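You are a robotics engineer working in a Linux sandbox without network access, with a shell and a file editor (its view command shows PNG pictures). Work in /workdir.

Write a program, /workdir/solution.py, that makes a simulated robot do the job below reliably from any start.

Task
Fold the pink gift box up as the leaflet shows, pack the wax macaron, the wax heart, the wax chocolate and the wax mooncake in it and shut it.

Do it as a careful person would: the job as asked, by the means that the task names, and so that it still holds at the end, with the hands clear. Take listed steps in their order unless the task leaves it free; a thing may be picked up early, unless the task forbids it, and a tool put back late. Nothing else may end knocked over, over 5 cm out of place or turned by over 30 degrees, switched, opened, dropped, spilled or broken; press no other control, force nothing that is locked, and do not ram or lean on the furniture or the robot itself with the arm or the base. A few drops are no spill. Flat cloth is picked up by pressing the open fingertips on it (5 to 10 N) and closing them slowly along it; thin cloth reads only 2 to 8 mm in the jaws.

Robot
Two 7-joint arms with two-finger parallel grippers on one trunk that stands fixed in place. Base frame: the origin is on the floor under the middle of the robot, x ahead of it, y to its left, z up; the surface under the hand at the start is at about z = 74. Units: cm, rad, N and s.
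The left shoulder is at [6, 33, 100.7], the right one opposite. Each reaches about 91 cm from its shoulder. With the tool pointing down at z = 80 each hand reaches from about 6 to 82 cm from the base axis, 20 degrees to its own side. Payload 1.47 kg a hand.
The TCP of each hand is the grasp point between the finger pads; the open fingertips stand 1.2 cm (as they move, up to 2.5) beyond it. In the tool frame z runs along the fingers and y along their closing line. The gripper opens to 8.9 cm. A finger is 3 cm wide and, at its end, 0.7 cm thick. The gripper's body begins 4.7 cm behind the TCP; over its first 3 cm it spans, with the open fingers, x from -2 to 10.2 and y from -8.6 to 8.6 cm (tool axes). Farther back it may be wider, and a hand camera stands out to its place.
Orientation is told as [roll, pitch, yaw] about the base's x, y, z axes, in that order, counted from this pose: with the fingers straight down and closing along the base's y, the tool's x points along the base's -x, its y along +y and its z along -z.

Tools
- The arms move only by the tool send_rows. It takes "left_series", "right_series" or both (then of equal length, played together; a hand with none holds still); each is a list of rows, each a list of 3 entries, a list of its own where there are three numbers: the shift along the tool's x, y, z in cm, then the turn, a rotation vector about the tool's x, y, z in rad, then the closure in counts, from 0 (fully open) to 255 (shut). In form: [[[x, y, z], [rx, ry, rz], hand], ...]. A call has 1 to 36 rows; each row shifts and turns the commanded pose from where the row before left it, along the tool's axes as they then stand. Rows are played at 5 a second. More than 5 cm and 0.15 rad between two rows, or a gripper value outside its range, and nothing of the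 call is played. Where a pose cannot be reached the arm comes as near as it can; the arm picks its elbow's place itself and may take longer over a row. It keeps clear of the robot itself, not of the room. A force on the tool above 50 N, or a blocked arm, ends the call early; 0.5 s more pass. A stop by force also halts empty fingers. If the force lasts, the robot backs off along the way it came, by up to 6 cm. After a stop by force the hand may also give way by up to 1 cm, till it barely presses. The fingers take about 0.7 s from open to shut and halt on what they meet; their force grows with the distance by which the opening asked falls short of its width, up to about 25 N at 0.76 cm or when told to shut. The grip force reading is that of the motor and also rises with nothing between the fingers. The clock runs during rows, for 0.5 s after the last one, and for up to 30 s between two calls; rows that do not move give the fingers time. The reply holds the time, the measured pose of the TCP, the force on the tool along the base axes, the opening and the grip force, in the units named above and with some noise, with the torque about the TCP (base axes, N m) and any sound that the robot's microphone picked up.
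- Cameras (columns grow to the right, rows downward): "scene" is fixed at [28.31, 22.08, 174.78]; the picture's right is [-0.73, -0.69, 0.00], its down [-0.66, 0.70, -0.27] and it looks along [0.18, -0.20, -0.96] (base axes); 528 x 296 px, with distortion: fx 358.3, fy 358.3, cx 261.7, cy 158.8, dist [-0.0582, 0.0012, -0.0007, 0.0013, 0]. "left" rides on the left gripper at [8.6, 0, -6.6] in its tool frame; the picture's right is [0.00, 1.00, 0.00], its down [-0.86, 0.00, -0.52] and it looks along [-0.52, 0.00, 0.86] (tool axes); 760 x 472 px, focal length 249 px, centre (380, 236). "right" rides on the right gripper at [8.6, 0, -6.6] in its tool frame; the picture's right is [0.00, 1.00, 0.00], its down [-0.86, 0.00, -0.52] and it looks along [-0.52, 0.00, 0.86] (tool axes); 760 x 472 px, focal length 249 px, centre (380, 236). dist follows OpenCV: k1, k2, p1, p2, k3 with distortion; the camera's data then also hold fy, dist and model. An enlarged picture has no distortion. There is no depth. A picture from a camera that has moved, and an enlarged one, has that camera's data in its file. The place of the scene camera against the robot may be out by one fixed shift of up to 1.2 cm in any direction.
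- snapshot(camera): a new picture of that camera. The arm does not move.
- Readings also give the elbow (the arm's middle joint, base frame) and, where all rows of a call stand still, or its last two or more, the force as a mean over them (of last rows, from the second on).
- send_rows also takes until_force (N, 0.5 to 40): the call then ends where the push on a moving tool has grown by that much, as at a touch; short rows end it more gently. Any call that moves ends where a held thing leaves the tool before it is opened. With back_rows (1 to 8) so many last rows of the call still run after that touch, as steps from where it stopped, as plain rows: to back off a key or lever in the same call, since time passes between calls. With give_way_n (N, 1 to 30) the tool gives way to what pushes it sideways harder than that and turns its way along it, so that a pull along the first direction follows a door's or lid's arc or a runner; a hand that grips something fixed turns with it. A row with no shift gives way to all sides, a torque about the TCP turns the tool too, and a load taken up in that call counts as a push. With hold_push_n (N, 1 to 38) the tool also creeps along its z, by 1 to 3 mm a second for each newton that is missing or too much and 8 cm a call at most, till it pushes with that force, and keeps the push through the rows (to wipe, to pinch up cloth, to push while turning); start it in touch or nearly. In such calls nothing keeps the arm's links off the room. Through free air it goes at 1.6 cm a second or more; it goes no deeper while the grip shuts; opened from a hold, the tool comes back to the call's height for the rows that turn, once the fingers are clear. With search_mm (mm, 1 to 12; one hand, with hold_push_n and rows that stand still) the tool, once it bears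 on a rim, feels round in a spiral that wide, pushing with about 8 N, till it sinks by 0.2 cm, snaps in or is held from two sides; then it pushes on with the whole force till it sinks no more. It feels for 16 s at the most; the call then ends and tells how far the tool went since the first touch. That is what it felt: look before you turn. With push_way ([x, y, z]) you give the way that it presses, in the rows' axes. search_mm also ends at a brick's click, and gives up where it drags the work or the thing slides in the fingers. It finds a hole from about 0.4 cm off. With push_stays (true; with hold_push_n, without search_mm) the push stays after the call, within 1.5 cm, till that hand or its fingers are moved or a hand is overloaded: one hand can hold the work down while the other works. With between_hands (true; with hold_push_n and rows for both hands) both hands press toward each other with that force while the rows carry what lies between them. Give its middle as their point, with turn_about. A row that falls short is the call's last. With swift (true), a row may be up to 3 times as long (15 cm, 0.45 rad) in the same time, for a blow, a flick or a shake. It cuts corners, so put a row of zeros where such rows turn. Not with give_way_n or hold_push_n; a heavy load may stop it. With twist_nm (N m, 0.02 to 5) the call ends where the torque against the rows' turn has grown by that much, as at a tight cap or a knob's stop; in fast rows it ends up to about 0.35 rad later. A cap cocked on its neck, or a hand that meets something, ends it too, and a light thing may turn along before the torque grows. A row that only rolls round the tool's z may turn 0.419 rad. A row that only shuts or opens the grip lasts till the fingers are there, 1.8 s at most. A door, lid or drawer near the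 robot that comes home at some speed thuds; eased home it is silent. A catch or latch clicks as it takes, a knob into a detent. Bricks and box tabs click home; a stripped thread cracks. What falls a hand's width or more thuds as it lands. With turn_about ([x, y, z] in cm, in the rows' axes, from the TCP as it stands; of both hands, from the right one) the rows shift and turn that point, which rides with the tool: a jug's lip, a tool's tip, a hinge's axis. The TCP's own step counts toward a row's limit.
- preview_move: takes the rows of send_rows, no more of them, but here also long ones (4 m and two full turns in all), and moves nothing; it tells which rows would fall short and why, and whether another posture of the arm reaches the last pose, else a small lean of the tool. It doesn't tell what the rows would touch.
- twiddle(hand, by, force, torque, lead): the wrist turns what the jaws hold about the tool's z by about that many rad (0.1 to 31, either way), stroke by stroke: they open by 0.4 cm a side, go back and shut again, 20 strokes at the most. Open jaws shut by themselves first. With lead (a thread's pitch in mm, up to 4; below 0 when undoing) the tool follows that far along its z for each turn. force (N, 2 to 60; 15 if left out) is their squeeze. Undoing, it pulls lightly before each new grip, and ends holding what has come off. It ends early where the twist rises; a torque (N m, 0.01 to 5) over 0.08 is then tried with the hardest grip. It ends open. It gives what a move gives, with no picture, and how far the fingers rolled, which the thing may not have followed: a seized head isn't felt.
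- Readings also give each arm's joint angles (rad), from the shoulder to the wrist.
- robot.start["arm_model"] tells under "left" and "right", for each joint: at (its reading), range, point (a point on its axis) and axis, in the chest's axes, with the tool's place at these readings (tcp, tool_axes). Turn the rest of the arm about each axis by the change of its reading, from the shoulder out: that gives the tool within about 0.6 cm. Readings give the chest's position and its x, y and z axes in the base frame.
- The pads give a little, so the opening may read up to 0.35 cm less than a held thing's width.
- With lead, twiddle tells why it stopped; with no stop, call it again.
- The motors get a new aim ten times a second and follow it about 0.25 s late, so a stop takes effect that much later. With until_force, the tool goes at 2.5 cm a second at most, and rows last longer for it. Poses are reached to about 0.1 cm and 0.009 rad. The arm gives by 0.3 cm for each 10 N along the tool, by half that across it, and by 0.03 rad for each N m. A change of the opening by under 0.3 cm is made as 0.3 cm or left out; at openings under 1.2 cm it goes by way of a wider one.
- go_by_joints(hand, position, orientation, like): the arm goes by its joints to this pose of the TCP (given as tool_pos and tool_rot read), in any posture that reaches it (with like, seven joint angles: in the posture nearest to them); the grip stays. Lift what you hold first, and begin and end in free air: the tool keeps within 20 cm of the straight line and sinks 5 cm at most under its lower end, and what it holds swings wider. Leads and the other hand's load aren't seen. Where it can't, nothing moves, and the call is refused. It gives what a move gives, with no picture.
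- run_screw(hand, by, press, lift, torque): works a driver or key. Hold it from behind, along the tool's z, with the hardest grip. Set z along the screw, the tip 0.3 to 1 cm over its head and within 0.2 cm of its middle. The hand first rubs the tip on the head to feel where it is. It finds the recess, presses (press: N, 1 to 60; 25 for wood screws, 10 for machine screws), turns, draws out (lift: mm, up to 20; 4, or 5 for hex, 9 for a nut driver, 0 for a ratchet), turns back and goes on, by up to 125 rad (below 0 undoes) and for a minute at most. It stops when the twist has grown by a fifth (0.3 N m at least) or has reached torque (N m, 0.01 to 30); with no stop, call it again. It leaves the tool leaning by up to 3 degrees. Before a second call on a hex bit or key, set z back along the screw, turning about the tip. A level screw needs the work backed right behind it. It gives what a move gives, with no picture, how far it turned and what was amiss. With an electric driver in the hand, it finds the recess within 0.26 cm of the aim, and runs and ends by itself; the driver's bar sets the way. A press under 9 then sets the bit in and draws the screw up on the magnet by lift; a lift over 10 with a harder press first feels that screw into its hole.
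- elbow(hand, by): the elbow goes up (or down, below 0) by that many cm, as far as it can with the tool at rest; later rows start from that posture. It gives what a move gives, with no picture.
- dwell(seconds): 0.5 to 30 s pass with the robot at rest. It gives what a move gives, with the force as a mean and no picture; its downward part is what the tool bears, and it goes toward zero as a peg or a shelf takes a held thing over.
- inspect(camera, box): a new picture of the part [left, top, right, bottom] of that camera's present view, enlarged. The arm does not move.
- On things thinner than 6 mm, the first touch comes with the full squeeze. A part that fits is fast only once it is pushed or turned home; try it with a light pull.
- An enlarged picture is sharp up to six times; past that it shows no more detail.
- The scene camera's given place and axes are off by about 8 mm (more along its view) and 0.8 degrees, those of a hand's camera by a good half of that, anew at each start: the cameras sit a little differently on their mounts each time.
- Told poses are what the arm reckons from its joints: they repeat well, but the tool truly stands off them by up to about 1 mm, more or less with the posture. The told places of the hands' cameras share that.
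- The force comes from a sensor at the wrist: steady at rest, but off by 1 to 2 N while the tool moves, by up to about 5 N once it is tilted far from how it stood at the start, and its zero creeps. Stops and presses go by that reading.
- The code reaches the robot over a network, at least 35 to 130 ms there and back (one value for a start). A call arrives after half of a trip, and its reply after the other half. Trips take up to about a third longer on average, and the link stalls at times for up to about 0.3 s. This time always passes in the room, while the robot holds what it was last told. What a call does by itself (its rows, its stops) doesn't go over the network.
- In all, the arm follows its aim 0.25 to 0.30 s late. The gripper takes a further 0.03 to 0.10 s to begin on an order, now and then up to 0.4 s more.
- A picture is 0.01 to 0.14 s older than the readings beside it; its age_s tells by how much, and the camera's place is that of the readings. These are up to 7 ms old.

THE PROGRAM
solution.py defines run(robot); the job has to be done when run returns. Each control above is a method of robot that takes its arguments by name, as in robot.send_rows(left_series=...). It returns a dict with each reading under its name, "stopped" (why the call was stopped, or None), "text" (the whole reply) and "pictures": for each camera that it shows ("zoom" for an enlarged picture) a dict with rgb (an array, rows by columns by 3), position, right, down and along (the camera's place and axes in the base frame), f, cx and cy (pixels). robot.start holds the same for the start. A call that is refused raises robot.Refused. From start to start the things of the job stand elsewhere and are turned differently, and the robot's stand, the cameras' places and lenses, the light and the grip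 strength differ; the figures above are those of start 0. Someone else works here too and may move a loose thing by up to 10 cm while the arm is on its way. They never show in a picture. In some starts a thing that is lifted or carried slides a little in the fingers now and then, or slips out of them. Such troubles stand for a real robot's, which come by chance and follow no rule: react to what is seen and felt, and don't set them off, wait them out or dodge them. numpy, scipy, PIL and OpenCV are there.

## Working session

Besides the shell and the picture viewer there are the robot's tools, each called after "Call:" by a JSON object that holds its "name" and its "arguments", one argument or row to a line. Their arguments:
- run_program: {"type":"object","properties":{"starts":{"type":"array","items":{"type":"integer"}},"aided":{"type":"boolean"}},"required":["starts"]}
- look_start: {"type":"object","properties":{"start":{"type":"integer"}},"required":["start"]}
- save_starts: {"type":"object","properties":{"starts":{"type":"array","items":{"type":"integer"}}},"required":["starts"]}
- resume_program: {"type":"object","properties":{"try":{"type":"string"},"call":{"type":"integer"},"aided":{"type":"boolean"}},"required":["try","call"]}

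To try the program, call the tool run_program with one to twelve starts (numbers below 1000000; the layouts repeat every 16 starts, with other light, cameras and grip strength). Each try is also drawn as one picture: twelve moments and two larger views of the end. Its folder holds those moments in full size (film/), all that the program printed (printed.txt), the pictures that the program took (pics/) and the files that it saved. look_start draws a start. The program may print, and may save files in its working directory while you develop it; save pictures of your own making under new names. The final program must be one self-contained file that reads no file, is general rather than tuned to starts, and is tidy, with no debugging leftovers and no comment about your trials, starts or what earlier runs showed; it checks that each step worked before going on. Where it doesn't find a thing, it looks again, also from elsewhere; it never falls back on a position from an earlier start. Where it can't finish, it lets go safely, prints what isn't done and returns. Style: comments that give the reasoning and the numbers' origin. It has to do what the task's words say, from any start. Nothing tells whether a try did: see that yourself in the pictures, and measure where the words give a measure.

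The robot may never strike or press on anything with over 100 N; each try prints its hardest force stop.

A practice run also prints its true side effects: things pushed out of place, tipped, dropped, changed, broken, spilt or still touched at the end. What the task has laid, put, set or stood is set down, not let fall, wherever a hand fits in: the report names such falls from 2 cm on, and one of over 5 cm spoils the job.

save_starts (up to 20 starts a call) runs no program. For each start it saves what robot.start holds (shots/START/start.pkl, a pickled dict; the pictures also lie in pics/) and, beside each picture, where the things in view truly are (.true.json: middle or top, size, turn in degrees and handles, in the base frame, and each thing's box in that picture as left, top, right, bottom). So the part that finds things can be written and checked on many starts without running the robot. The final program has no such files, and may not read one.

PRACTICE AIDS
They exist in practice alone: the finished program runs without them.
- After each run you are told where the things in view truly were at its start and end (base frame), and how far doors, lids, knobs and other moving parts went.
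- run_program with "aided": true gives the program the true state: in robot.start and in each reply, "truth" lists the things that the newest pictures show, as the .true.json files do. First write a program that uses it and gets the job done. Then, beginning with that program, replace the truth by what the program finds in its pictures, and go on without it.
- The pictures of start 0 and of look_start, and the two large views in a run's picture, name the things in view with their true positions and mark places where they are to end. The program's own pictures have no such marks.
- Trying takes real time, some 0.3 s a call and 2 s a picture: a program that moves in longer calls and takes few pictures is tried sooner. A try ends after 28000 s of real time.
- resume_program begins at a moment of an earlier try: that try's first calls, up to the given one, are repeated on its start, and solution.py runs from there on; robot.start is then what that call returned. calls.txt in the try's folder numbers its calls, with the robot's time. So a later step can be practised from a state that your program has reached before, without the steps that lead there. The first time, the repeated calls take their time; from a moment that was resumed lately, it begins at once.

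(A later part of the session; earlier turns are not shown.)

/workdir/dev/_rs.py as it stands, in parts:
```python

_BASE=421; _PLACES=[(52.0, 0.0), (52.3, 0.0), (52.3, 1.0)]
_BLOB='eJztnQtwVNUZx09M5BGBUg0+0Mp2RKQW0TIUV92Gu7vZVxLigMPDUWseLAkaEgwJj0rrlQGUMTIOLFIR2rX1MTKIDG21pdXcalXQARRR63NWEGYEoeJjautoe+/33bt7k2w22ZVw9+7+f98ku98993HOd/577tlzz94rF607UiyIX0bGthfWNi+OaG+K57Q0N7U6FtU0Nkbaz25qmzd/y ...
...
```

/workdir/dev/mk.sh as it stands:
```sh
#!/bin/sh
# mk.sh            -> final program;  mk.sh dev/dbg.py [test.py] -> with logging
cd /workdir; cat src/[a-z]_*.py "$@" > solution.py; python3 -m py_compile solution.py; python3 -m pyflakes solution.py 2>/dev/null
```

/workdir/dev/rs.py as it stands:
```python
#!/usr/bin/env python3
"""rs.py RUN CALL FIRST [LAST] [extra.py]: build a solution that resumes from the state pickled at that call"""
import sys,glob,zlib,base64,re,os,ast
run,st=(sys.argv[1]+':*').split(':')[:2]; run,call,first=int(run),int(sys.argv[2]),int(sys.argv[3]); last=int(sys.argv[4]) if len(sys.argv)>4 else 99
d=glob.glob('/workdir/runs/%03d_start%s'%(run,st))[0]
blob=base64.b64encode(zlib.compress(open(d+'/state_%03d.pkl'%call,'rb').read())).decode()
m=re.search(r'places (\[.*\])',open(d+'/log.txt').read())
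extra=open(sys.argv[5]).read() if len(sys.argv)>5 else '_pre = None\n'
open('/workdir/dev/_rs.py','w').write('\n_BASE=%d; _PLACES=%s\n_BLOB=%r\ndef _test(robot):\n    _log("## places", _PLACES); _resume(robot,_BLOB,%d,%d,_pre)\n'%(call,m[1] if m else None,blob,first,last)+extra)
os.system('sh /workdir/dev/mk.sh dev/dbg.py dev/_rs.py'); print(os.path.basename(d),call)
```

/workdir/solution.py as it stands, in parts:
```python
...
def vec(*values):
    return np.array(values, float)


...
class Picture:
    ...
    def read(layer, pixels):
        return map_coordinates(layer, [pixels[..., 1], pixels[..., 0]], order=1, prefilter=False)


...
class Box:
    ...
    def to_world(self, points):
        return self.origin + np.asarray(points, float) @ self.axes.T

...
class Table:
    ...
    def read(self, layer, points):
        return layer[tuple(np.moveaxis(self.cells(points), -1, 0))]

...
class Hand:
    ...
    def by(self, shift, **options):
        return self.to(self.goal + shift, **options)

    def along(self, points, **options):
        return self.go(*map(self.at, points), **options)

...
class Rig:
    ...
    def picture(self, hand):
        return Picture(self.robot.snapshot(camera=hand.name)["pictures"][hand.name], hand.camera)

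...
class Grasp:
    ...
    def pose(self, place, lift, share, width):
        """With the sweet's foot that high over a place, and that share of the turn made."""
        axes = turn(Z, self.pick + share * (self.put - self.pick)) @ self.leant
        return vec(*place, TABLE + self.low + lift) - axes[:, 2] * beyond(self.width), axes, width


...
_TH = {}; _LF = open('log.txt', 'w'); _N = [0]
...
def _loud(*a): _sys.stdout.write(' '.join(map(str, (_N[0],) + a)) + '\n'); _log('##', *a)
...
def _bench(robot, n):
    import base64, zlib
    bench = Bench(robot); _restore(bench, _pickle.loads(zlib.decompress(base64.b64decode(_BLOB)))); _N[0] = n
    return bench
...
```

Call:
{"name": "resume_program", "arguments": {
  "try": "075_start6",
  "call": 444,
  "aided": true
}}

```text
start 6: the program ran to its end; ended at 810 s after 18 calls; force stops 0; side effects: none; picture: runs/079_start6/film.png
truly, at the start (base frame, cm): pink gift box middle [58.9, 0.7, 74.1], turned -180.0 degrees; wax macaron middle [56.9, 24.2, 75.0], turned -178.0 degrees; pink gift box inside top [58.9, 0.5, 74.3], turned -180.0 degrees; wax heart middle [70.4, 27.2, 74.9], turned 27.0 degrees; wax chocolate middle [62.6, -31.1, 74.8], turned -98.0 degrees; wax mooncake middle [55.1, -28.9, 74.9], turned 81.0 degrees; clamp frame middle [51.5, 69.5, 74.5], turned -90.0 degrees; pink gift box right lid wing middle [50.4, -14.8, 74.1], turned to 0.0 degrees (shut 90.0, open 0.0); pink gift box right back ear middle [49.4, -7.2, 74.1], turned to 0.0 degrees (shut 90.0, open 0.0); pink gift box lid middle [59.0, -14.5, 74.1], turned to -0.0 degrees (shut 90.0, open 0.0); core pin middle [52.0, 47.5, 77.3], turned -90.0 degrees; pink gift box lid flap middle [59.1, -21.4, 74.1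], turned to 0.0 degrees (shut 90.0, open 0.0); pink gift box right side middle [49.3, 0.6, 74.1], turned to 0.0 degrees (shut 90.0, open 0.0); pink gift box back wall middle [58.9, -7.2, 74.1], turned to -0.0 degrees (shut 90.0, open 0.0); aluminium mould carrier middle [64.0, 69.5, 76.7], turned -90.0 degrees; core pin middle [52.0, 43.5, 77.3], turned -90.0 degrees
truly, at the end (base frame, cm): pink gift box middle [51.8, 0.3, 74.1], turned -178.0 degrees; wax macaron middle [55.1, -2.3, 75.3], turned -177.0 degrees; pink gift box inside top [51.8, 0.2, 74.3], turned -178.0 degrees; wax heart middle [65.4, 21.2, 74.9], turned 27.0 degrees; wax chocolate middle [57.7, 12.4, 74.8], turned -4.0 degrees; wax mooncake middle [47.7, 12.3, 74.9], turned 79.0 degrees; pink gift box wall top middle [51.6, 5.9, 78.1], turned to 90.2 degrees (shut 90.0, open 0.0); pink gift box left front ear middle [56.9, 6.1, 76.1], turned to 89.5 degrees (shut 90.0, open 0.0); pink gift box front wall middle [51.6, 6.3, 76.1], turned to 89.2 degrees (shut 90.0, open 0.0); pink gift box inner wall middle [51.6, 5.5, 76.1], turned to 88.7 degrees (shut 90.0, open 0.0); pink gift box right front ear middle [46.4, 5.7, 76.1], turned to 89.5 degrees (shut 90.0, open 0.0); pink gift box left side middle [59.5, 0.6, 76.1], turned to 89.1 degrees (shut 90.0, open 0.0); pink gift box right side middle [44.1, 0.1, 76.1], turned to 89.1 degrees (shut 90.0, open 0.0); pink gift box left back ear middle [57.4, -5.1, 76.1], turned to 88.0 degrees (shut 90.0, open 0.0); pink gift box right back ear middle [46.5, -5.5, 76.1], turned to 89.1 degrees (shut 90.0, open 0.0); pink gift box back wall middle [52.0, -7.1, 75.4], turned to 39.8 degrees (shut 90.0, open 0.0)
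truly, parts that move: pink gift box right lid wing turns from 90 (shut) to 0 (open) degrees: 0 at the start, 0 to 163.8 on the way, 98.2 at the end; pink gift box right back ear turns from 90 (shut) to 0 (open) degrees: 0 at the start, -27.2 to 153.1 on the way, 89.1 at the end; pink gift box lid turns from 90 (shut) to 0 (open) degrees: -0 at the start, -1.2 to 4.4 on the way, 0.1 at the end; pink gift box lid flap turns from 90 (shut) to 0 (open) degrees: 0 at the start, -1.4 to 67.3 on the way, 38.2 at the end; pink gift box right side turns from 90 (shut) to 0 (open) degrees: 0 at the start, 0 to 145.6 on the way, 89.1 at the end; pink gift box back wall turns from 90 (shut) to 0 (open) degrees: -0 at the start, -0 to 44.5 on the way, 39.8 at the end; pink gift box right front ear turns from 90 (shut) to 0 (open) degrees: -0 at the start, -27.2 to 154.1 on the way, 89.5 at the end; pink gift box inner wall turns from 90 (shut) to 0 (open) degrees: 0 at the start, -0.8 to 100.2 on the way, 88.7 at the end
445 tip [-18.82 -26.86   0.33] heart-tip [ 0.47 -0.59  0.57] 0 w 3.69 box [51.8, 0.3]
447 tip [-16.8  -24.94   1.32] heart-tip [ 0.44 -0.62  0.58] 0 w 3.69 box [51.8, 0.3]
449 tip [-14.85 -22.91   2.4 ] heart-tip [ 0.44 -0.64  0.5 ] 0 w 3.69 box [51.8, 0.3]
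452 tip [-12.86 -20.91   3.37] heart-tip [ 1.28 -0.49 -2.47] 0 w 0.0 box [51.8, 0.3]
454 tip [-10.9  -18.97   4.35] heart-tip [ 3.19  1.5  -3.45] 0 w 0.0 box [51.8, 0.3]
456 tip [ -8.91 -16.97   5.12] heart-tip [ 5.13  3.55 -4.22] 0 w 0.0 box [51.8, 0.3]
458 tip [ -6.92 -14.99   5.21] heart-tip [ 7.07  5.58 -4.31] 0 w 0.0 box [51.8, 0.3]
460 tip [ -4.98 -12.95   5.2 ] heart-tip [ 8.95  7.67 -4.3 ] 0 w 0.0 box [51.8, 0.3]
462 tip [ -3.02 -11.03   5.18] heart-tip [10.86  9.64 -4.28] 0 w 0.0 box [51.8, 0.3]
462 end calls 462 clock 810.0 real 13
```

```bash
cd /workdir; cat > /tmp/x.py <<'EOF'
_pre=None
def _test(robot):
    b=_bench(robot,_BASE); h=b.left
    h.pose=*h.pose[:2],0.0
    def rep():
        b.picture(h); t=_TH['wax heart']; tip=b.box.to_world(h.tip)
        _loud('tip',h.tip,'heart-tip',vec(*t['centre'])-tip,t.get('tilt'),'w',h.read('width'),'box',_TH['pink gift box']['centre'][:2])
    b.carrier=h
    try: h.along([h.goal+5.8*Z,h.goal+5.8*Z+vec(4,4,0)],step=3)
    except Trouble as t: _loud(t, b.reading['text'][-300:])
    rep()
    for i in range(4):
        try: h.by(vec(2,2,0))
        except Trouble as t: _loud(t)
        rep()
EOF
python3 dev/rs.py 75:6 421 0 0 /tmp/x.py; sed -i 's/^_BASE=421/_BASE=444/' solution.py; grep -E '^45[01] ' runs/079_start6/log.txt | cut -c1-20,150-400
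```

```text
075_start6 421
450 803 _test:1868 s fw89 wt90 iw89 fla38 fs89 ffe90 stopped in row 2 (left hand): the held thing left the tool; the commanded pose is now the measured one
451 804 _test:1868 s fw89 wt90 iw89 fla38 fs89 ffe90
```

Call:
{"name": "resume_program", "arguments": {
  "try": "075_start6",
  "call": 444,
  "aided": true
}}

```text
start 6: the program ran to its end; ended at 806 s after 10 calls; force stops 0; side effects: sweet heart is still touched; picture: runs/080_start6/film.png
truly, at the start (base frame, cm): pink gift box middle [58.9, 0.7, 74.1], turned -180.0 degrees; wax macaron middle [56.9, 24.2, 75.0], turned -178.0 degrees; pink gift box inside top [58.9, 0.5, 74.3], turned -180.0 degrees; wax heart middle [70.4, 27.2, 74.9], turned 27.0 degrees; wax chocolate middle [62.6, -31.1, 74.8], turned -98.0 degrees; wax mooncake middle [55.1, -28.9, 74.9], turned 81.0 degrees; clamp frame middle [51.5, 69.5, 74.5], turned -90.0 degrees; pink gift box right lid wing middle [50.4, -14.8, 74.1], turned to 0.0 degrees (shut 90.0, open 0.0); pink gift box right back ear middle [49.4, -7.2, 74.1], turned to 0.0 degrees (shut 90.0, open 0.0); pink gift box lid middle [59.0, -14.5, 74.1], turned to -0.0 degrees (shut 90.0, open 0.0); core pin middle [52.0, 47.5, 77.3], turned -90.0 degrees; pink gift box lid flap middle [59.1, -21.4, 74.1], turned to 0.0 degrees (shut 90.0, open 0.0); pink gift box right side middle [49.3, 0.6, 74.1], turned to 0.0 degrees (shut 90.0, open 0.0); pink gift box back wall middle [58.9, -7.2, 74.1], turned to -0.0 degrees (shut 90.0, open 0.0); aluminium mould carrier middle [64.0, 69.5, 76.7], turned -90.0 degrees; core pin middle [52.0, 43.5, 77.3], turned -90.0 degrees
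truly, at the end (base frame, cm): pink gift box middle [51.8, 0.3, 74.1], turned -178.0 degrees; wax macaron middle [55.1, -2.3, 75.3], turned -177.0 degrees; pink gift box inside top [51.8, 0.2, 74.3], turned -178.0 degrees; wax heart middle [58.7, 14.9, 80.7], turned 26.0 degrees; wax chocolate middle [57.7, 12.4, 74.8], turned -4.0 degrees; wax mooncake middle [47.7, 12.3, 74.9], turned 79.0 degrees; pink gift box left front ear middle [56.9, 6.1, 76.1], turned to 89.5 degrees (shut 90.0, open 0.0); pink gift box wall top middle [51.6, 5.9, 78.1], turned to 90.2 degrees (shut 90.0, open 0.0); pink gift box front wall middle [51.6, 6.3, 76.1], turned to 89.2 degrees (shut 90.0, open 0.0); pink gift box inner wall middle [51.6, 5.5, 76.1], turned to 88.7 degrees (shut 90.0, open 0.0); pink gift box left side middle [59.5, 0.6, 76.1], turned to 89.1 degrees (shut 90.0, open 0.0); pink gift box right front ear middle [46.4, 5.7, 76.1], turned to 89.5 degrees (shut 90.0, open 0.0); core pin middle [52.0, 35.5, 77.3], turned -90.0 degrees; pink gift box left back ear middle [57.4, -5.1, 76.1], turned to 88.0 degrees (shut 90.0, open 0.0); pink gift box right side middle [44.1, 0.1, 76.1], turned to 89.1 degrees (shut 90.0, open 0.0); pink gift box lid flap middle [52.4, -17.2, 85.1], turned to 38.2 degrees (shut 90.0, open 0.0)
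truly, parts that move: pink gift box right lid wing turns from 90 (shut) to 0 (open) degrees: 0 at the start, 0 to 98.2 on the way, 98.2 at the end; pink gift box right back ear turns from 90 (shut) to 0 (open) degrees: 0 at the start, 0 to 0 on the way, 0 at the end; pink gift box lid turns from 90 (shut) to 0 (open) degrees: -0 at the start, -0 to 0.1 on the way, 0.1 at the end; pink gift box lid flap turns from 90 (shut) to 0 (open) degrees: 0 at the start, 0 to 38.2 on the way, 38.2 at the end; pink gift box right side turns from 90 (shut) to 0 (open) degrees: 0 at the start, 0 to 89.1 on the way, 89.1 at the end; pink gift box back wall turns from 90 (shut) to 0 (open) degrees: -0 at the start, -0 to -0 on the way, -0 at the end; pink gift box front wall turns from 90 (shut) to 0 (open) degrees: 89.2 at the start, 89.2 to 89.2 on the way, 89.2 at the end; pink gift box wall top turns from 90 (shut) to 0 (open) degrees: 90.2 at the start, 90.2 to 90.2 on the way, 90.2 at the end
446 tip [-14.75 -22.88   6.08] heart-tip [ 0.44 -0.6   0.52] 0 w 3.69 box [51.8, 0.3]
448 tip [-12.84 -20.89   6.12] heart-tip [ 0.4  -0.67  0.58] 0 w 3.69 box [51.8, 0.3]
450 tip [-10.85 -18.82   6.15] heart-tip [ 0.44 -0.64  0.55] 0 w 3.69 box [51.8, 0.3]
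452 tip [ -8.85 -16.91   6.08] heart-tip [ 0.39 -0.58  0.52] 0 w 3.69 box [51.8, 0.3]
454 tip [ -6.86 -14.86   6.14] heart-tip [ 0.43 -0.58  0.56] 0 w 3.69 box [51.8, 0.3]
454 end calls 454 clock 805.4 real 8
```

```bash
cd /workdir && wc -l src/*.py && cat src/a_head.py && cat src/e_arm.py
```

```text
   74 src/a_head.py
   80 src/b_picture.py
  269 src/c_box.py
  139 src/d_table.py
  253 src/e_arm.py
  349 src/f_bench.py
  226 src/g_fold.py
  205 src/h_lid.py
  157 src/i_job.py
 1752 total
"""Fold the pink gift box as its leaflet shows, pack the four wax sweets and shut it.

Lengths are in cm, forces in N and angles in degrees. The box frame has its origin on the
table under the middle of the box's base; +u runs along the front wall toward the robot,
+v toward the lid (the robot's right) and +z up.
"""
import re
from collections import namedtuple
from contextlib import suppress
from itertools import product

import cv2
import numpy as np
from scipy.ndimage import distance_transform_edt, map_coordinates
from scipy.spatial.transform import Rotation

TABLE = 74.0  # height of the table top, as the task gives it
X, Y, Z = np.eye(3)


class Trouble(Exception):
    """Something did not go as it should."""


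def vec(*values):
    return np.array(values, float)


def norm(vector):
    return float(np.linalg.norm(vector))


def unit(vector):
    return np.asarray(vector, float) / norm(vector)


def sin(angle):
    return np.sin(np.radians(angle))


def cos(angle):
    return np.cos(np.radians(angle))


def heading(vector):
    return float(np.degrees(np.arctan2(vector[1], vector[0])))


def wrap(angle):
    return (angle + 180) % 360 - 180


def turn(axis, angle):
    """Matrix of a turn about a unit axis."""
    cross = np.array([[0, -axis[2], axis[1]], [axis[2], 0, -axis[0]], [-axis[1], axis[0], 0]])
    return np.eye(3) + sin(angle) * cross + (1 - cos(angle)) * cross @ cross


def level(angle):
    """The level unit vector with that heading."""
    return vec(cos(angle), sin(angle), 0)


def aim(fingers, camera):
    """Tool axes with z along `fingers` and x, the camera's side, toward `camera`."""
    z = unit(fingers)
    x = unit(camera - z * (z @ camera))
    return np.column_stack([x, np.cross(z, x), z])


def leaning(lean_u, lean_v, camera):
    """Tool axes pointing down, with the wrist leant over toward +u and +v by these angles."""
    return aim(vec(-sin(lean_u) / cos(lean_u), -sin(lean_v) / cos(lean_v), -1), camera)



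# ---------------------------------------------------------------------------- the arms

OPEN = 8.89  # the opening at 0 counts; it falls evenly to nothing at 255
DOWN = np.diag([-1.0, 1.0, -1.0])  # the tool's axes at zero roll, pitch and yaw
WRIST = 17.4  # from the shut fingertips back to the wrist's bend
REACH = 69.0  # level distance from the shoulder up to which the wrist still works freely
STIFFNESS = 20.0  # N for each cm by which a hand is held off its commanded pose


def beyond(width):
    """How far the fingertips stand beyond the TCP; they swing on an arc as they close."""
    return np.interp(width, [0, 1.9, 4.4, 6.7, OPEN], [2.43, 2.51, 2.38, 1.94, 1.24])


class Hand:
    """One arm, steered by a point on its fingertips that is given in the box frame.

    A pose is (TCP, tool axes, opening) in the base frame; `pose` holds the commanded one.
    """

    def __init__(self, rig, name, side):
        self.rig, self.name, self.side = rig, name, side
        self.shoulder = vec(6, 33 * side, 100.7)
        self.camera = Camera()
        self.pad = np.zeros(3)  # steer the pad on this side; if zero, the middle between them
        self.zero = np.zeros(3)
        self.push = 0
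        self.pose = *self.measured, self.read("width")

    def read(self, key):
        return self.rig.reading[f"{self.name}_{key}"]

    @property
    def measured(self):
        axes = Rotation.from_euler("xyz", self.read("tool_rot")).as_matrix() @ DOWN
        return vec(*self.read("tool_pos")), axes

    def sync(self):
        """Take the measured pose as the commanded one, as the robot does after a stop."""
        self.pose = *self.measured, self.pose[2]

    def steered(self, place, axes, width):
        side = np.sign(axes[:, 1] @ self.rig.box.axes @ self.pad)
        return place + axes @ vec(0, side * width / 2, beyond(width))

    @property
    def tip(self):
        """Where the steered point is."""
        return self.rig.box.from_world(self.steered(*self.measured, self.pose[2]))

    @property
    def goal(self):
        """Where the steered point is told to be."""
        return self.rig.box.from_world(self.steered(*self.pose))

    @property
    def force(self):
        mean = self.rig.reading.get(self.name + "_mean force", self.read("contact_force"))
        return vec(*mean) @ self.rig.box.axes - self.zero

    def tare(self):
        self.zero = self.zero + self.force

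    def at(self, point, axes=None, width=None):
        """The pose that brings the steered point there; axes and opening stay unless given."""
        axes = self.pose[1] if axes is None else self.rig.box.axes @ axes
        width = self.pose[2] if width is None else width
        return self.rig.box.to_world(point) - self.steered(0, axes, width), axes, width

    def go(self, *poses, **options):
        return self.rig.move({self: poses}, **options)

    def to(self, point, axes=None, width=None, **options):
        return self.go(self.at(point, axes, width), **options)

    def by(self, shift, **options):
        return self.to(self.goal + shift, **options)

    def along(self, points, **options):
        return self.go(*map(self.at, points), **options)

    def grip(self, width):
        """Open or shut the fingers where they are, and return the opening that results."""
        self.go(*[(*self.pose[:2], width)] * 4)
        return self.read("width")

    def outward(self, place):
        return heading(place[:2] - self.shoulder[:2])

    def stretch(self, place):
        return norm(place[:2] - self.shoulder[:2])

    def reaching(self, point):
        """Tool axes that point down at a point, leant back as far as its distance asks for."""
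        place = self.rig.box.to_world(point)
        lean = np.clip((self.stretch(place) - REACH) / WRIST, 0, 0.6)
        return aim(lean * level(self.outward(place) - self.rig.box["yaw"]) - Z, -X)

    def posture(self, place, axes):
        """Joint angles for a pose with the arm in one upright plane, clear of the room's walls.

        Found by damped least squares on the robot's own arm model, its third joint held at 0.
        """
        model, chest = self.rig.arm_model[self.name], vec(*self.rig.reading["chest position"])

        def forward(angles):
            turned, shift, points, ways = np.eye(3), np.zeros(3), [], []
            for point, axis, change in zip(chest + model["point"], model["axis"], angles - model["at"]):
                points.append(turned @ point + shift)
                ways.append(turned @ axis)
                step = turn(axis, np.degrees(change))
                shift, turned = shift + turned @ (point - step @ point), turned @ step
            tool = turned @ np.transpose(model["tool_axes"])
            return turned @ (chest + model["tcp"]) + shift, tool, np.array(points), np.array(ways)

        # The first and last joints count the other way round in the left arm.
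        twist = wrap(heading(axes[:, 0]) - self.outward(place))
        angles = vec(-self.side * np.radians(self.outward(place)), 0.3, 0, 1.9, 0, 0.95,
                     self.side * np.radians(twist))
        free = [0, 1, 3, 4, 5, 6]
        for _ in range(60):
            tcp, tool, points, ways = forward(angles)
            miss = np.r_[(place - tcp) / 30, Rotation.from_matrix(axes @ tool.T).as_rotvec()]
            if norm(miss) < 1e-3:
                break
            slopes = np.vstack([np.cross(ways, tcp - points).T / 30, ways.T])[:, free]
            step = slopes.T @ np.linalg.solve(slopes @ slopes.T + 1e-3 * np.eye(6), miss)
            angles[free] += step * min(1, 0.2 / abs(step).max())
        return np.clip(np.radians(wrap(np.degrees(angles))), -3.05, 3.05)

    def rise(self, height):
        if self.rig.holder is self:
            self.rig.holder = None
        if self.goal[2] < height - 0.5:
            self.by(Z * (height - self.goal[2]), step=4.5)

    def swing(self, pose):
        """Go through free air by the joints, which also brings a drifted elbow back."""
        place, axes, width = pose
        turns = Rotation.from_matrix(axes @ DOWN).as_euler("xyz")
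        self.rig.call("go_by_joints", hand=self.name, position=place.tolist(),
                      orientation=turns.tolist(), like=self.posture(place, axes).tolist())
        self.pose = place, axes, self.pose[2]
        if abs(width - self.pose[2]) > 0.05:
            self.go(pose)

    def travel(self, point, axes, width=0.0):
        """Rise, then swing to a pose that is well above everything."""
        self.pad = np.zeros(3)
        self.rise(min(point[2], 12))
        self.swing(self.at(point, axes, width))

    def press(self, point, axes, push):
        """Come down on a point with shut fingers, and hold the box there with that push."""
        self.pad = np.zeros(3)
        self.to(point + 1.6 * Z, axes, 0.0)
        self.tare()
        self.to(point - Z, step=0.25, until_force=3)
        self.push = push
        self.bear_down()
        self.rig.holder = self

    def bear_down(self):
        for _ in range(7):
            if abs(self.force[2] - self.push) < 1.5 and norm(self.force[:2]) < 2:
                return
            self.go(self.trimmed(limit=0.5))
        if self.force[2] < self.push / 2:
            raise Trouble("the hand found nothing to press on")

    def trimmed(self, against=0, limit=0.3):
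        """The pose that restores the push and leaves just that sideways force on the hand."""
        miss = self.force - against - self.push * Z
        return self.at(self.goal + np.clip(miss / (1.15 * STIFFNESS), -limit, limit))

    def rows(self, poses, step):
        """Cut straight moves through the poses into steps that one row may make."""
        cut, (place, axes, _) = [], self.pose
        for goal, goal_axes, width in poses:
            turning = Rotation.from_matrix(axes.T @ goal_axes).as_rotvec()
            count = int(max(norm(goal - place) / step, norm(turning) / 0.135) + 1 - 1e-6) or 1
            cut += [(place + (goal - place) * share,
                     axes @ Rotation.from_rotvec(turning * share).as_matrix(), width)
                    for share in np.arange(1, count + 1) / count]
            place, axes = goal, goal_axes
        return cut

    def row(self, pose):
        """The row that takes the commanded pose on to this one."""
        (place, axes, _), self.pose = self.pose, pose
        return [(axes.T @ (pose[0] - place)).tolist(),
                Rotation.from_matrix(axes.T @ pose[1]).as_rotvec().tolist(),
                float(np.clip(255 * (1 - pose[2] / OPEN), 0, 255))]


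class Rig:
    """Both arms and the box that they work on."""

    def __init__(self, robot):
        self.robot, self.reading, self.arm_model = robot, robot.start, robot.start["arm_model"]
        self.box = Box(55, 0, 180)  # in front of the robot, until the pictures tell better
        self.hands = self.left, self.right = Hand(self, "left", 1), Hand(self, "right", -1)
        self.holder = None  # the hand that presses the box on the table
        self.carrier = None  # the hand that holds a sweet
        self.clicked = False

    def call(self, tool, **arguments):
        held_at = self.holder and self.holder.steered(*self.holder.measured, 0)
        try:
            self.reading = getattr(self.robot, tool)(**arguments)
        except self.robot.Refused as refusal:
            raise Trouble(f"the robot refused a move ({refusal})") from None
        if self.holder:  # the card sticks to the fingers better than to the table
            shift = self.holder.steered(*self.holder.measured, 0) - held_at
            self.box["x"], self.box["y"] = (self.box.origin + shift)[:2]
        self.clicked |= "click" in self.reading["text"]
        return self.reading["stopped"] or ""

    def wait(self, seconds):
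        self.call("dwell", seconds=seconds)

    def picture(self, hand):
        return Picture(self.robot.snapshot(camera=hand.name)["pictures"][hand.name], hand.camera)

    def move(self, paths, step=3.0, restarts=4, **options):
        """Move hands together through their poses. Tells whether a touch ended the move."""
        paths = {hand: hand.rows(poses, step) for hand, poses in paths.items()}
        count = max(map(len, paths.values()))
        paths = {hand: path + path[-1:] * (count - len(path)) for hand, path in paths.items()}
        for first in range(0, count, 36):
            series = {hand.name + "_series": [hand.row(pose) for pose in path[first:first + 36]]
                      for hand, path in paths.items()}
            stopped = self.call("send_rows", **series, **options)
            if not stopped and "out of reach" not in self.reading["text"]:
                continue
            short = max(norm(hand.measured[0] - hand.pose[0]) for hand in paths)
            for hand in self.hands if stopped else paths:
                hand.sync()
            if "as much as was asked" in stopped:
                return True
            if "left the tool" in stopped and not self.carrier and restarts:
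                # Card that springs off an open finger ends a call too; the rest is still due.
                row = re.search(r"row (\d+)", stopped)
                rest = min(first + (int(row[1]) if row else 36), count) - 1
                paths = {hand: path[rest:] for hand, path in paths.items()}
                if self.holder and self.holder not in paths:
                    self.holder.bear_down()  # a stop takes the push off both hands
                return self.move(paths, step, restarts - 1, **options)
            if stopped or short > 1:
                raise Trouble(stopped or "a pose was out of reach")
        return False
```

```bash
cd /workdir && cat src/f_bench.py
```

```text
# ---------------------------------------------------------------------------- looking, carrying

# Views of the whole table: TCP x, y, z, the camera's heading and the lean, for the left hand.
# The first of a pair shows the near edge and the blank, the second the table's two ends.
SURVEYS = (((46, 19, 98, 180, 10), (54, 24, 100, -90, 0)),
           ((44, 30, 104, 140, 0), (60, 17, 102, -50, 0)))
LEANS = (0, 12, -12, 24, -24, 34, -34)  # a leaning hand reaches farther


def gripper_outline(width):
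    """The gripper's lowest corners and, last, the wrist: from the fingertips, in tool axes."""
    half, tcp = width / 2, -beyond(width)
    knuckle = 5.1 + 0.39 * width
    rings = [((-1.55, 0, 1.55), (half + 0.3,), 0), ((-0.75, 0.75), (half + 1.25,), -1),
             ((-1.5, 1.5), (half + 2.5,), tcp - 2.5), ((-1.5, 1.5), (knuckle,), tcp - 4),
             ((-2, 3.7), (0, 2.5, 5.1), tcp - 4.7), ((7, 9, 10.8), (0, 2.2), tcp - 6),
             ((-5.7,), (0, 1.5), tcp - 7.5), ((-5, 5), (3.5,), -WRIST), ((0,), (6,), -WRIST)]
    corners = [(x, s * y, z) for xs, ys, z in rings for x in xs for y in ys for s in (-1, 1)]
    return np.array(corners + [(0, 0, -WRIST)])


class Grasp:
    """A way to take a sweet and to carry it: the camera's heading at both ends, and a lean."""

    def __init__(self, sweet, pick, put, lean):
        self.pick, self.put = pick, put
        # The lean is about the closing line, so both pads come equally low: to 0.35 cm.
        self.leant = aim(vec(sin(lean), 0, -cos(lean)), X)
        self.low = 0.35 + 1.55 * abs(sin(lean))
        self.aim_at(sweet)

    def aim_at(self, sweet):
        if sweet.name == "chocolate":  # square to its sides
            self.pick += (sweet.yaw - self.pick + 45) % 90 - 45
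        self.place = sweet.middle(self.pick)
        self.width = sweet.width(self.pick + 90)
        self.opening = self.width + 1.8

    def pose(self, place, lift, share, width):
        """With the sweet's foot that high over a place, and that share of the turn made."""
        axes = turn(Z, self.pick + share * (self.put - self.pick)) @ self.leant
        return vec(*place, TABLE + self.low + lift) - axes[:, 2] * beyond(self.width), axes, width


class Bench(Rig):
    """What is known of the table and the sweets, and the means to move things about on it."""

    def __init__(self, robot):
        super().__init__(robot)
        self.table, self.sweets = None, {}

    def overview(self, views):
        """Pictures from both hands, in mirrored poses (x, y, z, camera's heading, lean)."""
        pictures = []
        for x, y, z, camera, lean in views:
            for hand in self.hands:
                way = level(hand.side * camera)
                hand.rise(20)
                hand.swing((vec(x, hand.side * y, z), aim(way * sin(lean) - Z * cos(lean), way), 0.0))
            pictures += [self.picture(hand) for hand in self.hands]
        return pictures

    def survey(self):
        """Find the blank and the sweets, and map the table; look again for what is missing."""
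        pictures, cameras = [], [hand.camera for hand in self.hands]
        for views in SURVEYS:
            pictures += self.overview(views)
            self.box = Box(55, 0, 180)
            self.box.search(pictures, 20, 48)
            self.box.fit(pictures, reach=1.5)
            self.box.fit(pictures, cameras=cameras)
            support = self.box.fit(pictures, cameras=cameras, reach=0.4)
            self.note_sweets(pictures)
            if support > 0.6 and len(self.sweets) == len(SIZES):
                self.table = Table(pictures, self.box, self.sweets.values())
                return
        missing = [name for name in SIZES if name not in self.sweets] or ["blank"]
        raise Trouble("not found: " + ", ".join(missing))

    def note_sweets(self, pictures):
        """Keep up with the sweets that these pictures show, and tell which they are."""
        seen = {name: sweet for name in SIZES if (sweet := find_sweet(name, pictures))}
        self.sweets.update(seen)
        return seen

    def seek(self, name):
        for views in SURVEYS:
            if name in self.note_sweets(self.overview(views)):
                return
        raise Trouble(f"the {name} is nowhere to be seen")

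    def look(self, hands, scans=()):
        """Fit the box to new pictures; each scan names creases and the angles to try for them."""
        pictures, box = [self.picture(hand) for hand in hands], self.box
        believed, scanned = dict(box.state), [name for creases, _ in scans for name in creases]
        best, most = None, 0.4  # a wrong fit finds a third of its edges at most
        for case in ("in place", "nudged", "moved"):
            box.state.update(believed)
            if case == "moved":
                box.search(pictures, 12, 24)
            if case != "in place":
                box.fit(pictures, reach=1.5)
            for creases, options in scans:
                box.scan(pictures, creases, options)
            support = box.fit(pictures, scanned, reach=0.8)
            if support > most:
                best, most = dict(box.state), support + 0.05
            if support > 0.8:
                break
        box.state.update(best or believed)
        if not best:
            raise Trouble("the box is not to be made out")
        self.note_sweets(pictures)
        return pictures

    def refine(self, hands):
        """Look in the middle of a step, which cannot go on if the box has been moved."""
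        origin, yaw = self.box.origin, self.box["yaw"]
        pictures = self.look(hands)
        if norm(self.box.origin - origin) > 2 or abs(wrap(self.box["yaw"] - yaw)) > 10:
            raise Trouble("the box has been moved")
        return pictures

    def stand_by(self, scans=()):
        """Hold both hands over the box, and look at it with both."""
        points = {self.left: vec(0, -8, 12), self.right: vec(0, 12, 12)}
        views = {hand: (point, hand.reaching(point)) for hand, point in points.items()}
        if self.box["back wall"] > 15 and self.box["lid"] < 75:
            # The lid stands up, and each camera sees the face of the wing across from it.
            views = {self.left: (vec(0, -4, 16), leaning(0, -25, X)),
                     self.right: (vec(0, 17, 22), leaning(0, 0, -X))}
        for hand in sorted(self.hands, key=lambda h: -h.side * h.goal[1]):  # the inner one first
            hand.rise(views[hand][0][2] - 2)
            hand.travel(*views[hand])
        return self.look(self.hands, scans)

    def step_aside(self, hand):
        place = vec(42, 30 * hand.side, TABLE + 26)
        if norm(hand.pose[0] - place) > 1:
            hand.rise(20)
            hand.swing((place, aim(-Z, X), 0.0))

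    def other(self, hand):
        return self.left if hand is self.right else self.right

    def calibrate(self):
        """Find how the cameras sit, from close views of the flat blank in two headings each."""
        pictures = self.refine(self.hands)
        self.left.travel(vec(2, -8, 15), leaning(0, 0, -Y))
        self.right.travel(vec(2, 14, 15), leaning(0, 0, Y))
        pictures += self.refine(self.hands)
        for reach in (0.6, 0.3):
            self.box.fit(pictures, cameras=[hand.camera for hand in self.hands], reach=reach)

    # ------------------------------------------------------------------------ sliding the box

    def slide(self, goal):
        """Push the box along the table, with one hand on its base and the other on its lid.

        The fingertips grip the card only a little better than the table does, so it makes
        about four fifths of their way. The hand on the lid does the turning, and presses harder.
        """
        points = {self.left: vec(0, -1, 0), self.right: vec(0, 19, 0)}
        axes = {hand: hand.reaching(point) for hand, point in points.items()}
        self.move({hand: [hand.at(points[hand] + 3 * Z, axes[hand])] for hand in self.hands})
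        for hand, push in zip(self.hands, (10, 20)):
            hand.tare()
            if not hand.to(points[hand] - 0.5 * Z, step=0.4, until_force=3) or hand.tip[2] > 1.5:
                raise Trouble("the fingers did not meet the card")
            points[hand] = hand.goal - push / STIFFNESS * Z
        way = max(norm(goal.to_world(p) - self.box.to_world(p)) for p in points.values())
        shares = np.r_[0, np.linspace(0, 1.25, int(way) + 3)]
        paths = {hand: [] for hand in self.hands}
        for place in [self.box.toward(goal, share) for share in shares]:
            self.box.state.update(place)
            for hand in self.hands:
                paths[hand].append(hand.at(points[hand], axes[hand]))
        self.move(paths)
        gave = {hand: (hand.goal - hand.tip) * [1, 1, 0] for hand in self.hands}
        self.move({hand: [hand.at(points[hand] + gave[hand])] for hand in self.hands})
        self.move({hand: [hand.at(points[hand] + 10 * Z)] for hand in self.hands})
        self.box.state.update({key: goal[key] for key in place})

    def swept(self, goal, outline):
        """Cells that the outline passes over as the box slides to the goal."""
        places = [Box(**self.box.toward(goal, share)) for share in np.linspace(0, 1, 9)]
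        return np.any([self.table.covered(place.to_world(outline)) for place in places], 0)

    def settle(self, goal, barred):
        """Take every sweet out of the barred cells and out of the box's way, then slide it."""
        for _ in range(10):
            off = self.box.origin - goal.origin
            placed = abs(off[0]) < 0.7 and abs(off[1]) < 1.2 and abs(wrap(self.box["yaw"] - 180)) < 4
            card = self.box.from_world(self.box.points(BLANK.panel, BLANK.point + BLANK.outward))
            keep_clear = barred if placed else barred | self.swept(goal, card)
            in_way = [sweet for sweet in self.sweets.values()
                      if self.table.read(keep_clear, sweet.outline).any()]
            if in_way:
                self.carry(in_way[0].name, barred=keep_clear)
            elif not placed:
                self.slide(goal)
            else:
                return
            self.stand_by()
        raise Trouble("the box could not be brought to a clear place")

    # ------------------------------------------------------------------------ carrying sweets

    def surroundings(self, sweet):
        return self.table.heights(self.box, [s for s in self.sweets.values() if s.name != sweet.name])

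    def free_spot(self, hand, sweet, barred):
        """The nearest place outside the barred cells with room for the fingers all round."""
        table, heights = self.table, self.surroundings(sweet)

        def lack(taken, wanted):
            return np.maximum(wanted - distance_transform_edt(~taken) * table.CELL, 0)

        cost = np.linalg.norm(table.points - sweet.centre, axis=2)
        cost += 100 * (lack(barred, 3.3) + lack(~table.on_top, 3) + lack(heights > 0.1, 3.3))
        cost += 4 * lack(heights > 1, 5.6) + 2 * lack(heights > 6, 9)
        cost += 10 * np.maximum(np.linalg.norm(table.points - hand.shoulder[:2], axis=2) - REACH, 0)
        cost += 5 * np.maximum(abs(table.points[..., 1]) - 38, 0)  # the room's wall is near there
        return table.points[np.unravel_index(cost.argmin(), cost.shape)]

    def route(self, hand, start, end, heights):
        """Places and lifts for a carry that stays just over what is beneath, and so falls little."""
        beneath = cv2.dilate(heights, disc(4.0))
        across = unit((end - start)[::-1] * [1, -1] + 1e-6)
        shares = np.linspace(0, 1, max(3, int(norm(end - start) / 1.5)))[:, None]
        routes = []
        for bulge in (0, -4, 4, -8, 8, -12, 12):
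            places = start + shares * (end - start) + bulge * np.sin(np.pi * shares) * across
            lifts = np.pad(self.table.read(beneath, places), 1, "edge")
            lifts = np.maximum(np.max([lifts[:-2], lifts[1:-1], lifts[2:]], 0) + 0.55, 1.0)
            cost = 0.1 * abs(bulge) + lifts.mean() + 5 * max(lifts.max() - 5, 0)
            cost += 20 * (1 - self.table.read(self.table.on_top, places - [1.5, 0]).mean())
            cost += 3 * max(max(map(hand.stretch, places)) - REACH, 0)
            routes.append((cost, places, lifts))
        return min(routes, key=lambda route: route[0])[1:]

    def plan_grasp(self, hand, sweet, spot, put):
        """The grasp with the most room for the gripper from start to end."""
        table, heights = self.table, self.surroundings(sweet)
        places, lifts = self.route(hand, sweet.centre, spot, heights)
        heights[table.points[..., 1] < min(-47, sweet.centre[1] - 8.5)] = 40  # the room's wall
        layers = [(cv2.dilate(heights, disc(0.4)), 10), (cv2.dilate(heights, disc(1.3)), 0.3)]
        tips = np.column_stack([np.vstack([sweet.centre, places, spot]), np.r_[0, lifts, 0.3]])
        shares = np.r_[0, np.linspace(0, 1, len(places)), 1]
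        weights = np.r_[1, np.full(len(places), 2 / len(places)), 1]
        # The last joint turns the camera by 160 degrees at most from straight outward.
        outward, oblong = hand.outward(sweet.centre), sweet.name == "chocolate"
        twists = wrap(sweet.yaw - outward + np.arange(0, 360, 90)) if oblong else np.arange(-160, 161, 10)
        puts = hand.outward(spot) + np.arange(-150, 151, 15) if put is None else [put]
        options = []
        for pick, put, lean in product(outward + twists[abs(twists) < 161], puts, LEANS):
            if len(puts) > 1 and abs(put - pick) > 100:
                continue
            grasp = Grasp(sweet, pick, put, lean)
            turns = np.exp(1j * np.radians(pick + shares * (put - pick)))[:, None]
            jaws = [gripper_outline(width) for width in (grasp.opening, grasp.width)]
            corners = np.array([jaws[0]] + [jaws[1]] * (len(tips) - 1)) @ grasp.leant.T
            flat = tips[:, :1] + 1j * tips[:, 1:2] + turns * (corners @ [1, 1j, 0])
            over = tips[:, 2:] + grasp.low + corners[..., 2]
            cost = sum(price * weights @ np.clip(table.read(layer, np.dstack([flat.real, flat.imag]))
                                                 - over, 0, 2).sum(1) for layer, price in layers)
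            stretch = abs(flat[:, -1] - complex(*hand.shoulder[:2]))
            inward = abs(flat[:, 0] - complex(*hand.shoulder[:2])) - stretch
            cost += 8 * max(stretch.max() - REACH, 0) + 0.08 * abs(lean) + 0.008 * abs(put - pick)
            # Near the shoulder, a wrist that leans toward it would come straight and lock.
            cost += 3 * max((inward - 1.6 - 0.25 * np.maximum(stretch - 35, 0)).max(), 0)
            cost += 0.004 * abs(pick - outward) + 0.004 * abs(put - hand.outward(spot))
            if oblong:  # it only fits the box, and the fingers with it, along the front wall
                cost += 60 * abs(sin(sweet.yaw + put - pick - self.box["yaw"]))
            else:  # the narrowest way across is the one that does not twist out of the jaws
                cost += 2 * grasp.width
            options.append((cost, grasp))
        return min(options, key=lambda option: option[0])[1]

    def pick_up(self, hand, name, spot, put):
        """Grip a sweet, looking at it twice on the way down. Returns the grasp if that worked."""
        sweet = self.sweets[name]
        grasp = self.plan_grasp(hand, sweet, spot, put)
        hand.pad = np.zeros(3)
        hand.rise(12)
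        hand.swing(grasp.pose(grasp.place, 12, 0, grasp.opening))
        for lift in (5, 0):
            if name not in self.note_sweets([self.picture(hand)]):
                self.seek(name)
                return None
            if norm(self.sweets[name].centre - sweet.centre) > 1.5:
                return None  # it has been moved, so the plan no longer holds
            grasp.aim_at(self.sweets[name])
            on_card = 0.3 * (0 < self.table.read(self.surroundings(sweet), grasp.place) < 1)
            hand.go(grasp.pose(grasp.place, max(lift, 2.6), 0, grasp.opening))
        if hand.go(grasp.pose(grasp.place, on_card, 0, grasp.opening), step=0.6, until_force=5):
            if hand.tip[2] > grasp.low + 0.6:
                return None  # a finger came down on something
        if abs(hand.grip(0.0) - grasp.width) > 1.1:
            hand.grip(grasp.opening)
            return None
        return grasp

    def put_down(self, hand, name, grasp, spot):
        """Carry the gripped sweet low over the table and set it down by touch."""
        places, lifts = self.route(hand, grasp.place, spot, self.surroundings(self.sweets[name]))
        shares = np.linspace(0, 1, len(places))
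        width = hand.read("width")
        self.carrier = hand
        try:
            hand.go(*[grasp.pose(*stop, 0.0) for stop in zip(places, lifts, shares)], step=1.6)
            if hand.read("width") > 2:
                width = hand.read("width")
                hand.go(grasp.pose(spot, -0.3, 1, 0.0), step=0.4, until_force=3)
        except Trouble:
            if hand.read("width") > 2:  # still held, so the stop was not a slip
                self.lower_load()
        self.carrier = None
        hand.grip(width + 0.8)

    def lower_load(self):
        """Bring a held sweet straight down until it bears on something."""
        self.carrier.by(-Z * self.carrier.goal[2], step=0.4, until_force=3)

    def carry(self, name, barred=None, slot=None):
        """Take a sweet out of the barred cells, or lay it in a slot of the box."""
        for _ in range(7):
            sweet = self.sweets[name]
            if slot is None:
                hand = min(self.hands, key=lambda hand: hand.stretch(sweet.centre))
                spot, put = self.free_spot(hand, sweet, barred), None
            else:  # from the front, the camera away from the lid and the jaws along the wall
                hand, spot = self.left, self.box.to_world(slot)[:2]
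                put = wrap(self.box["yaw"] - 90)
            self.step_aside(self.other(hand))
            grasp = self.pick_up(hand, name, spot, put)
            if grasp:
                self.put_down(hand, name, grasp, spot)
            hand.rise(9)
            if grasp:
                if slot is not None:  # from here the front wall hides nothing
                    hand.to(vec(slot[0] / 2, 3, 13), leaning(0, 0, -Y), 0.0)
                if name not in self.note_sweets([self.picture(hand)]):
                    self.seek(name)
                if norm(self.sweets[name].centre - spot) < (1.2 if slot is not None else 2.5):
                    return
        raise Trouble(f"the {name} could not be carried to its place")
```

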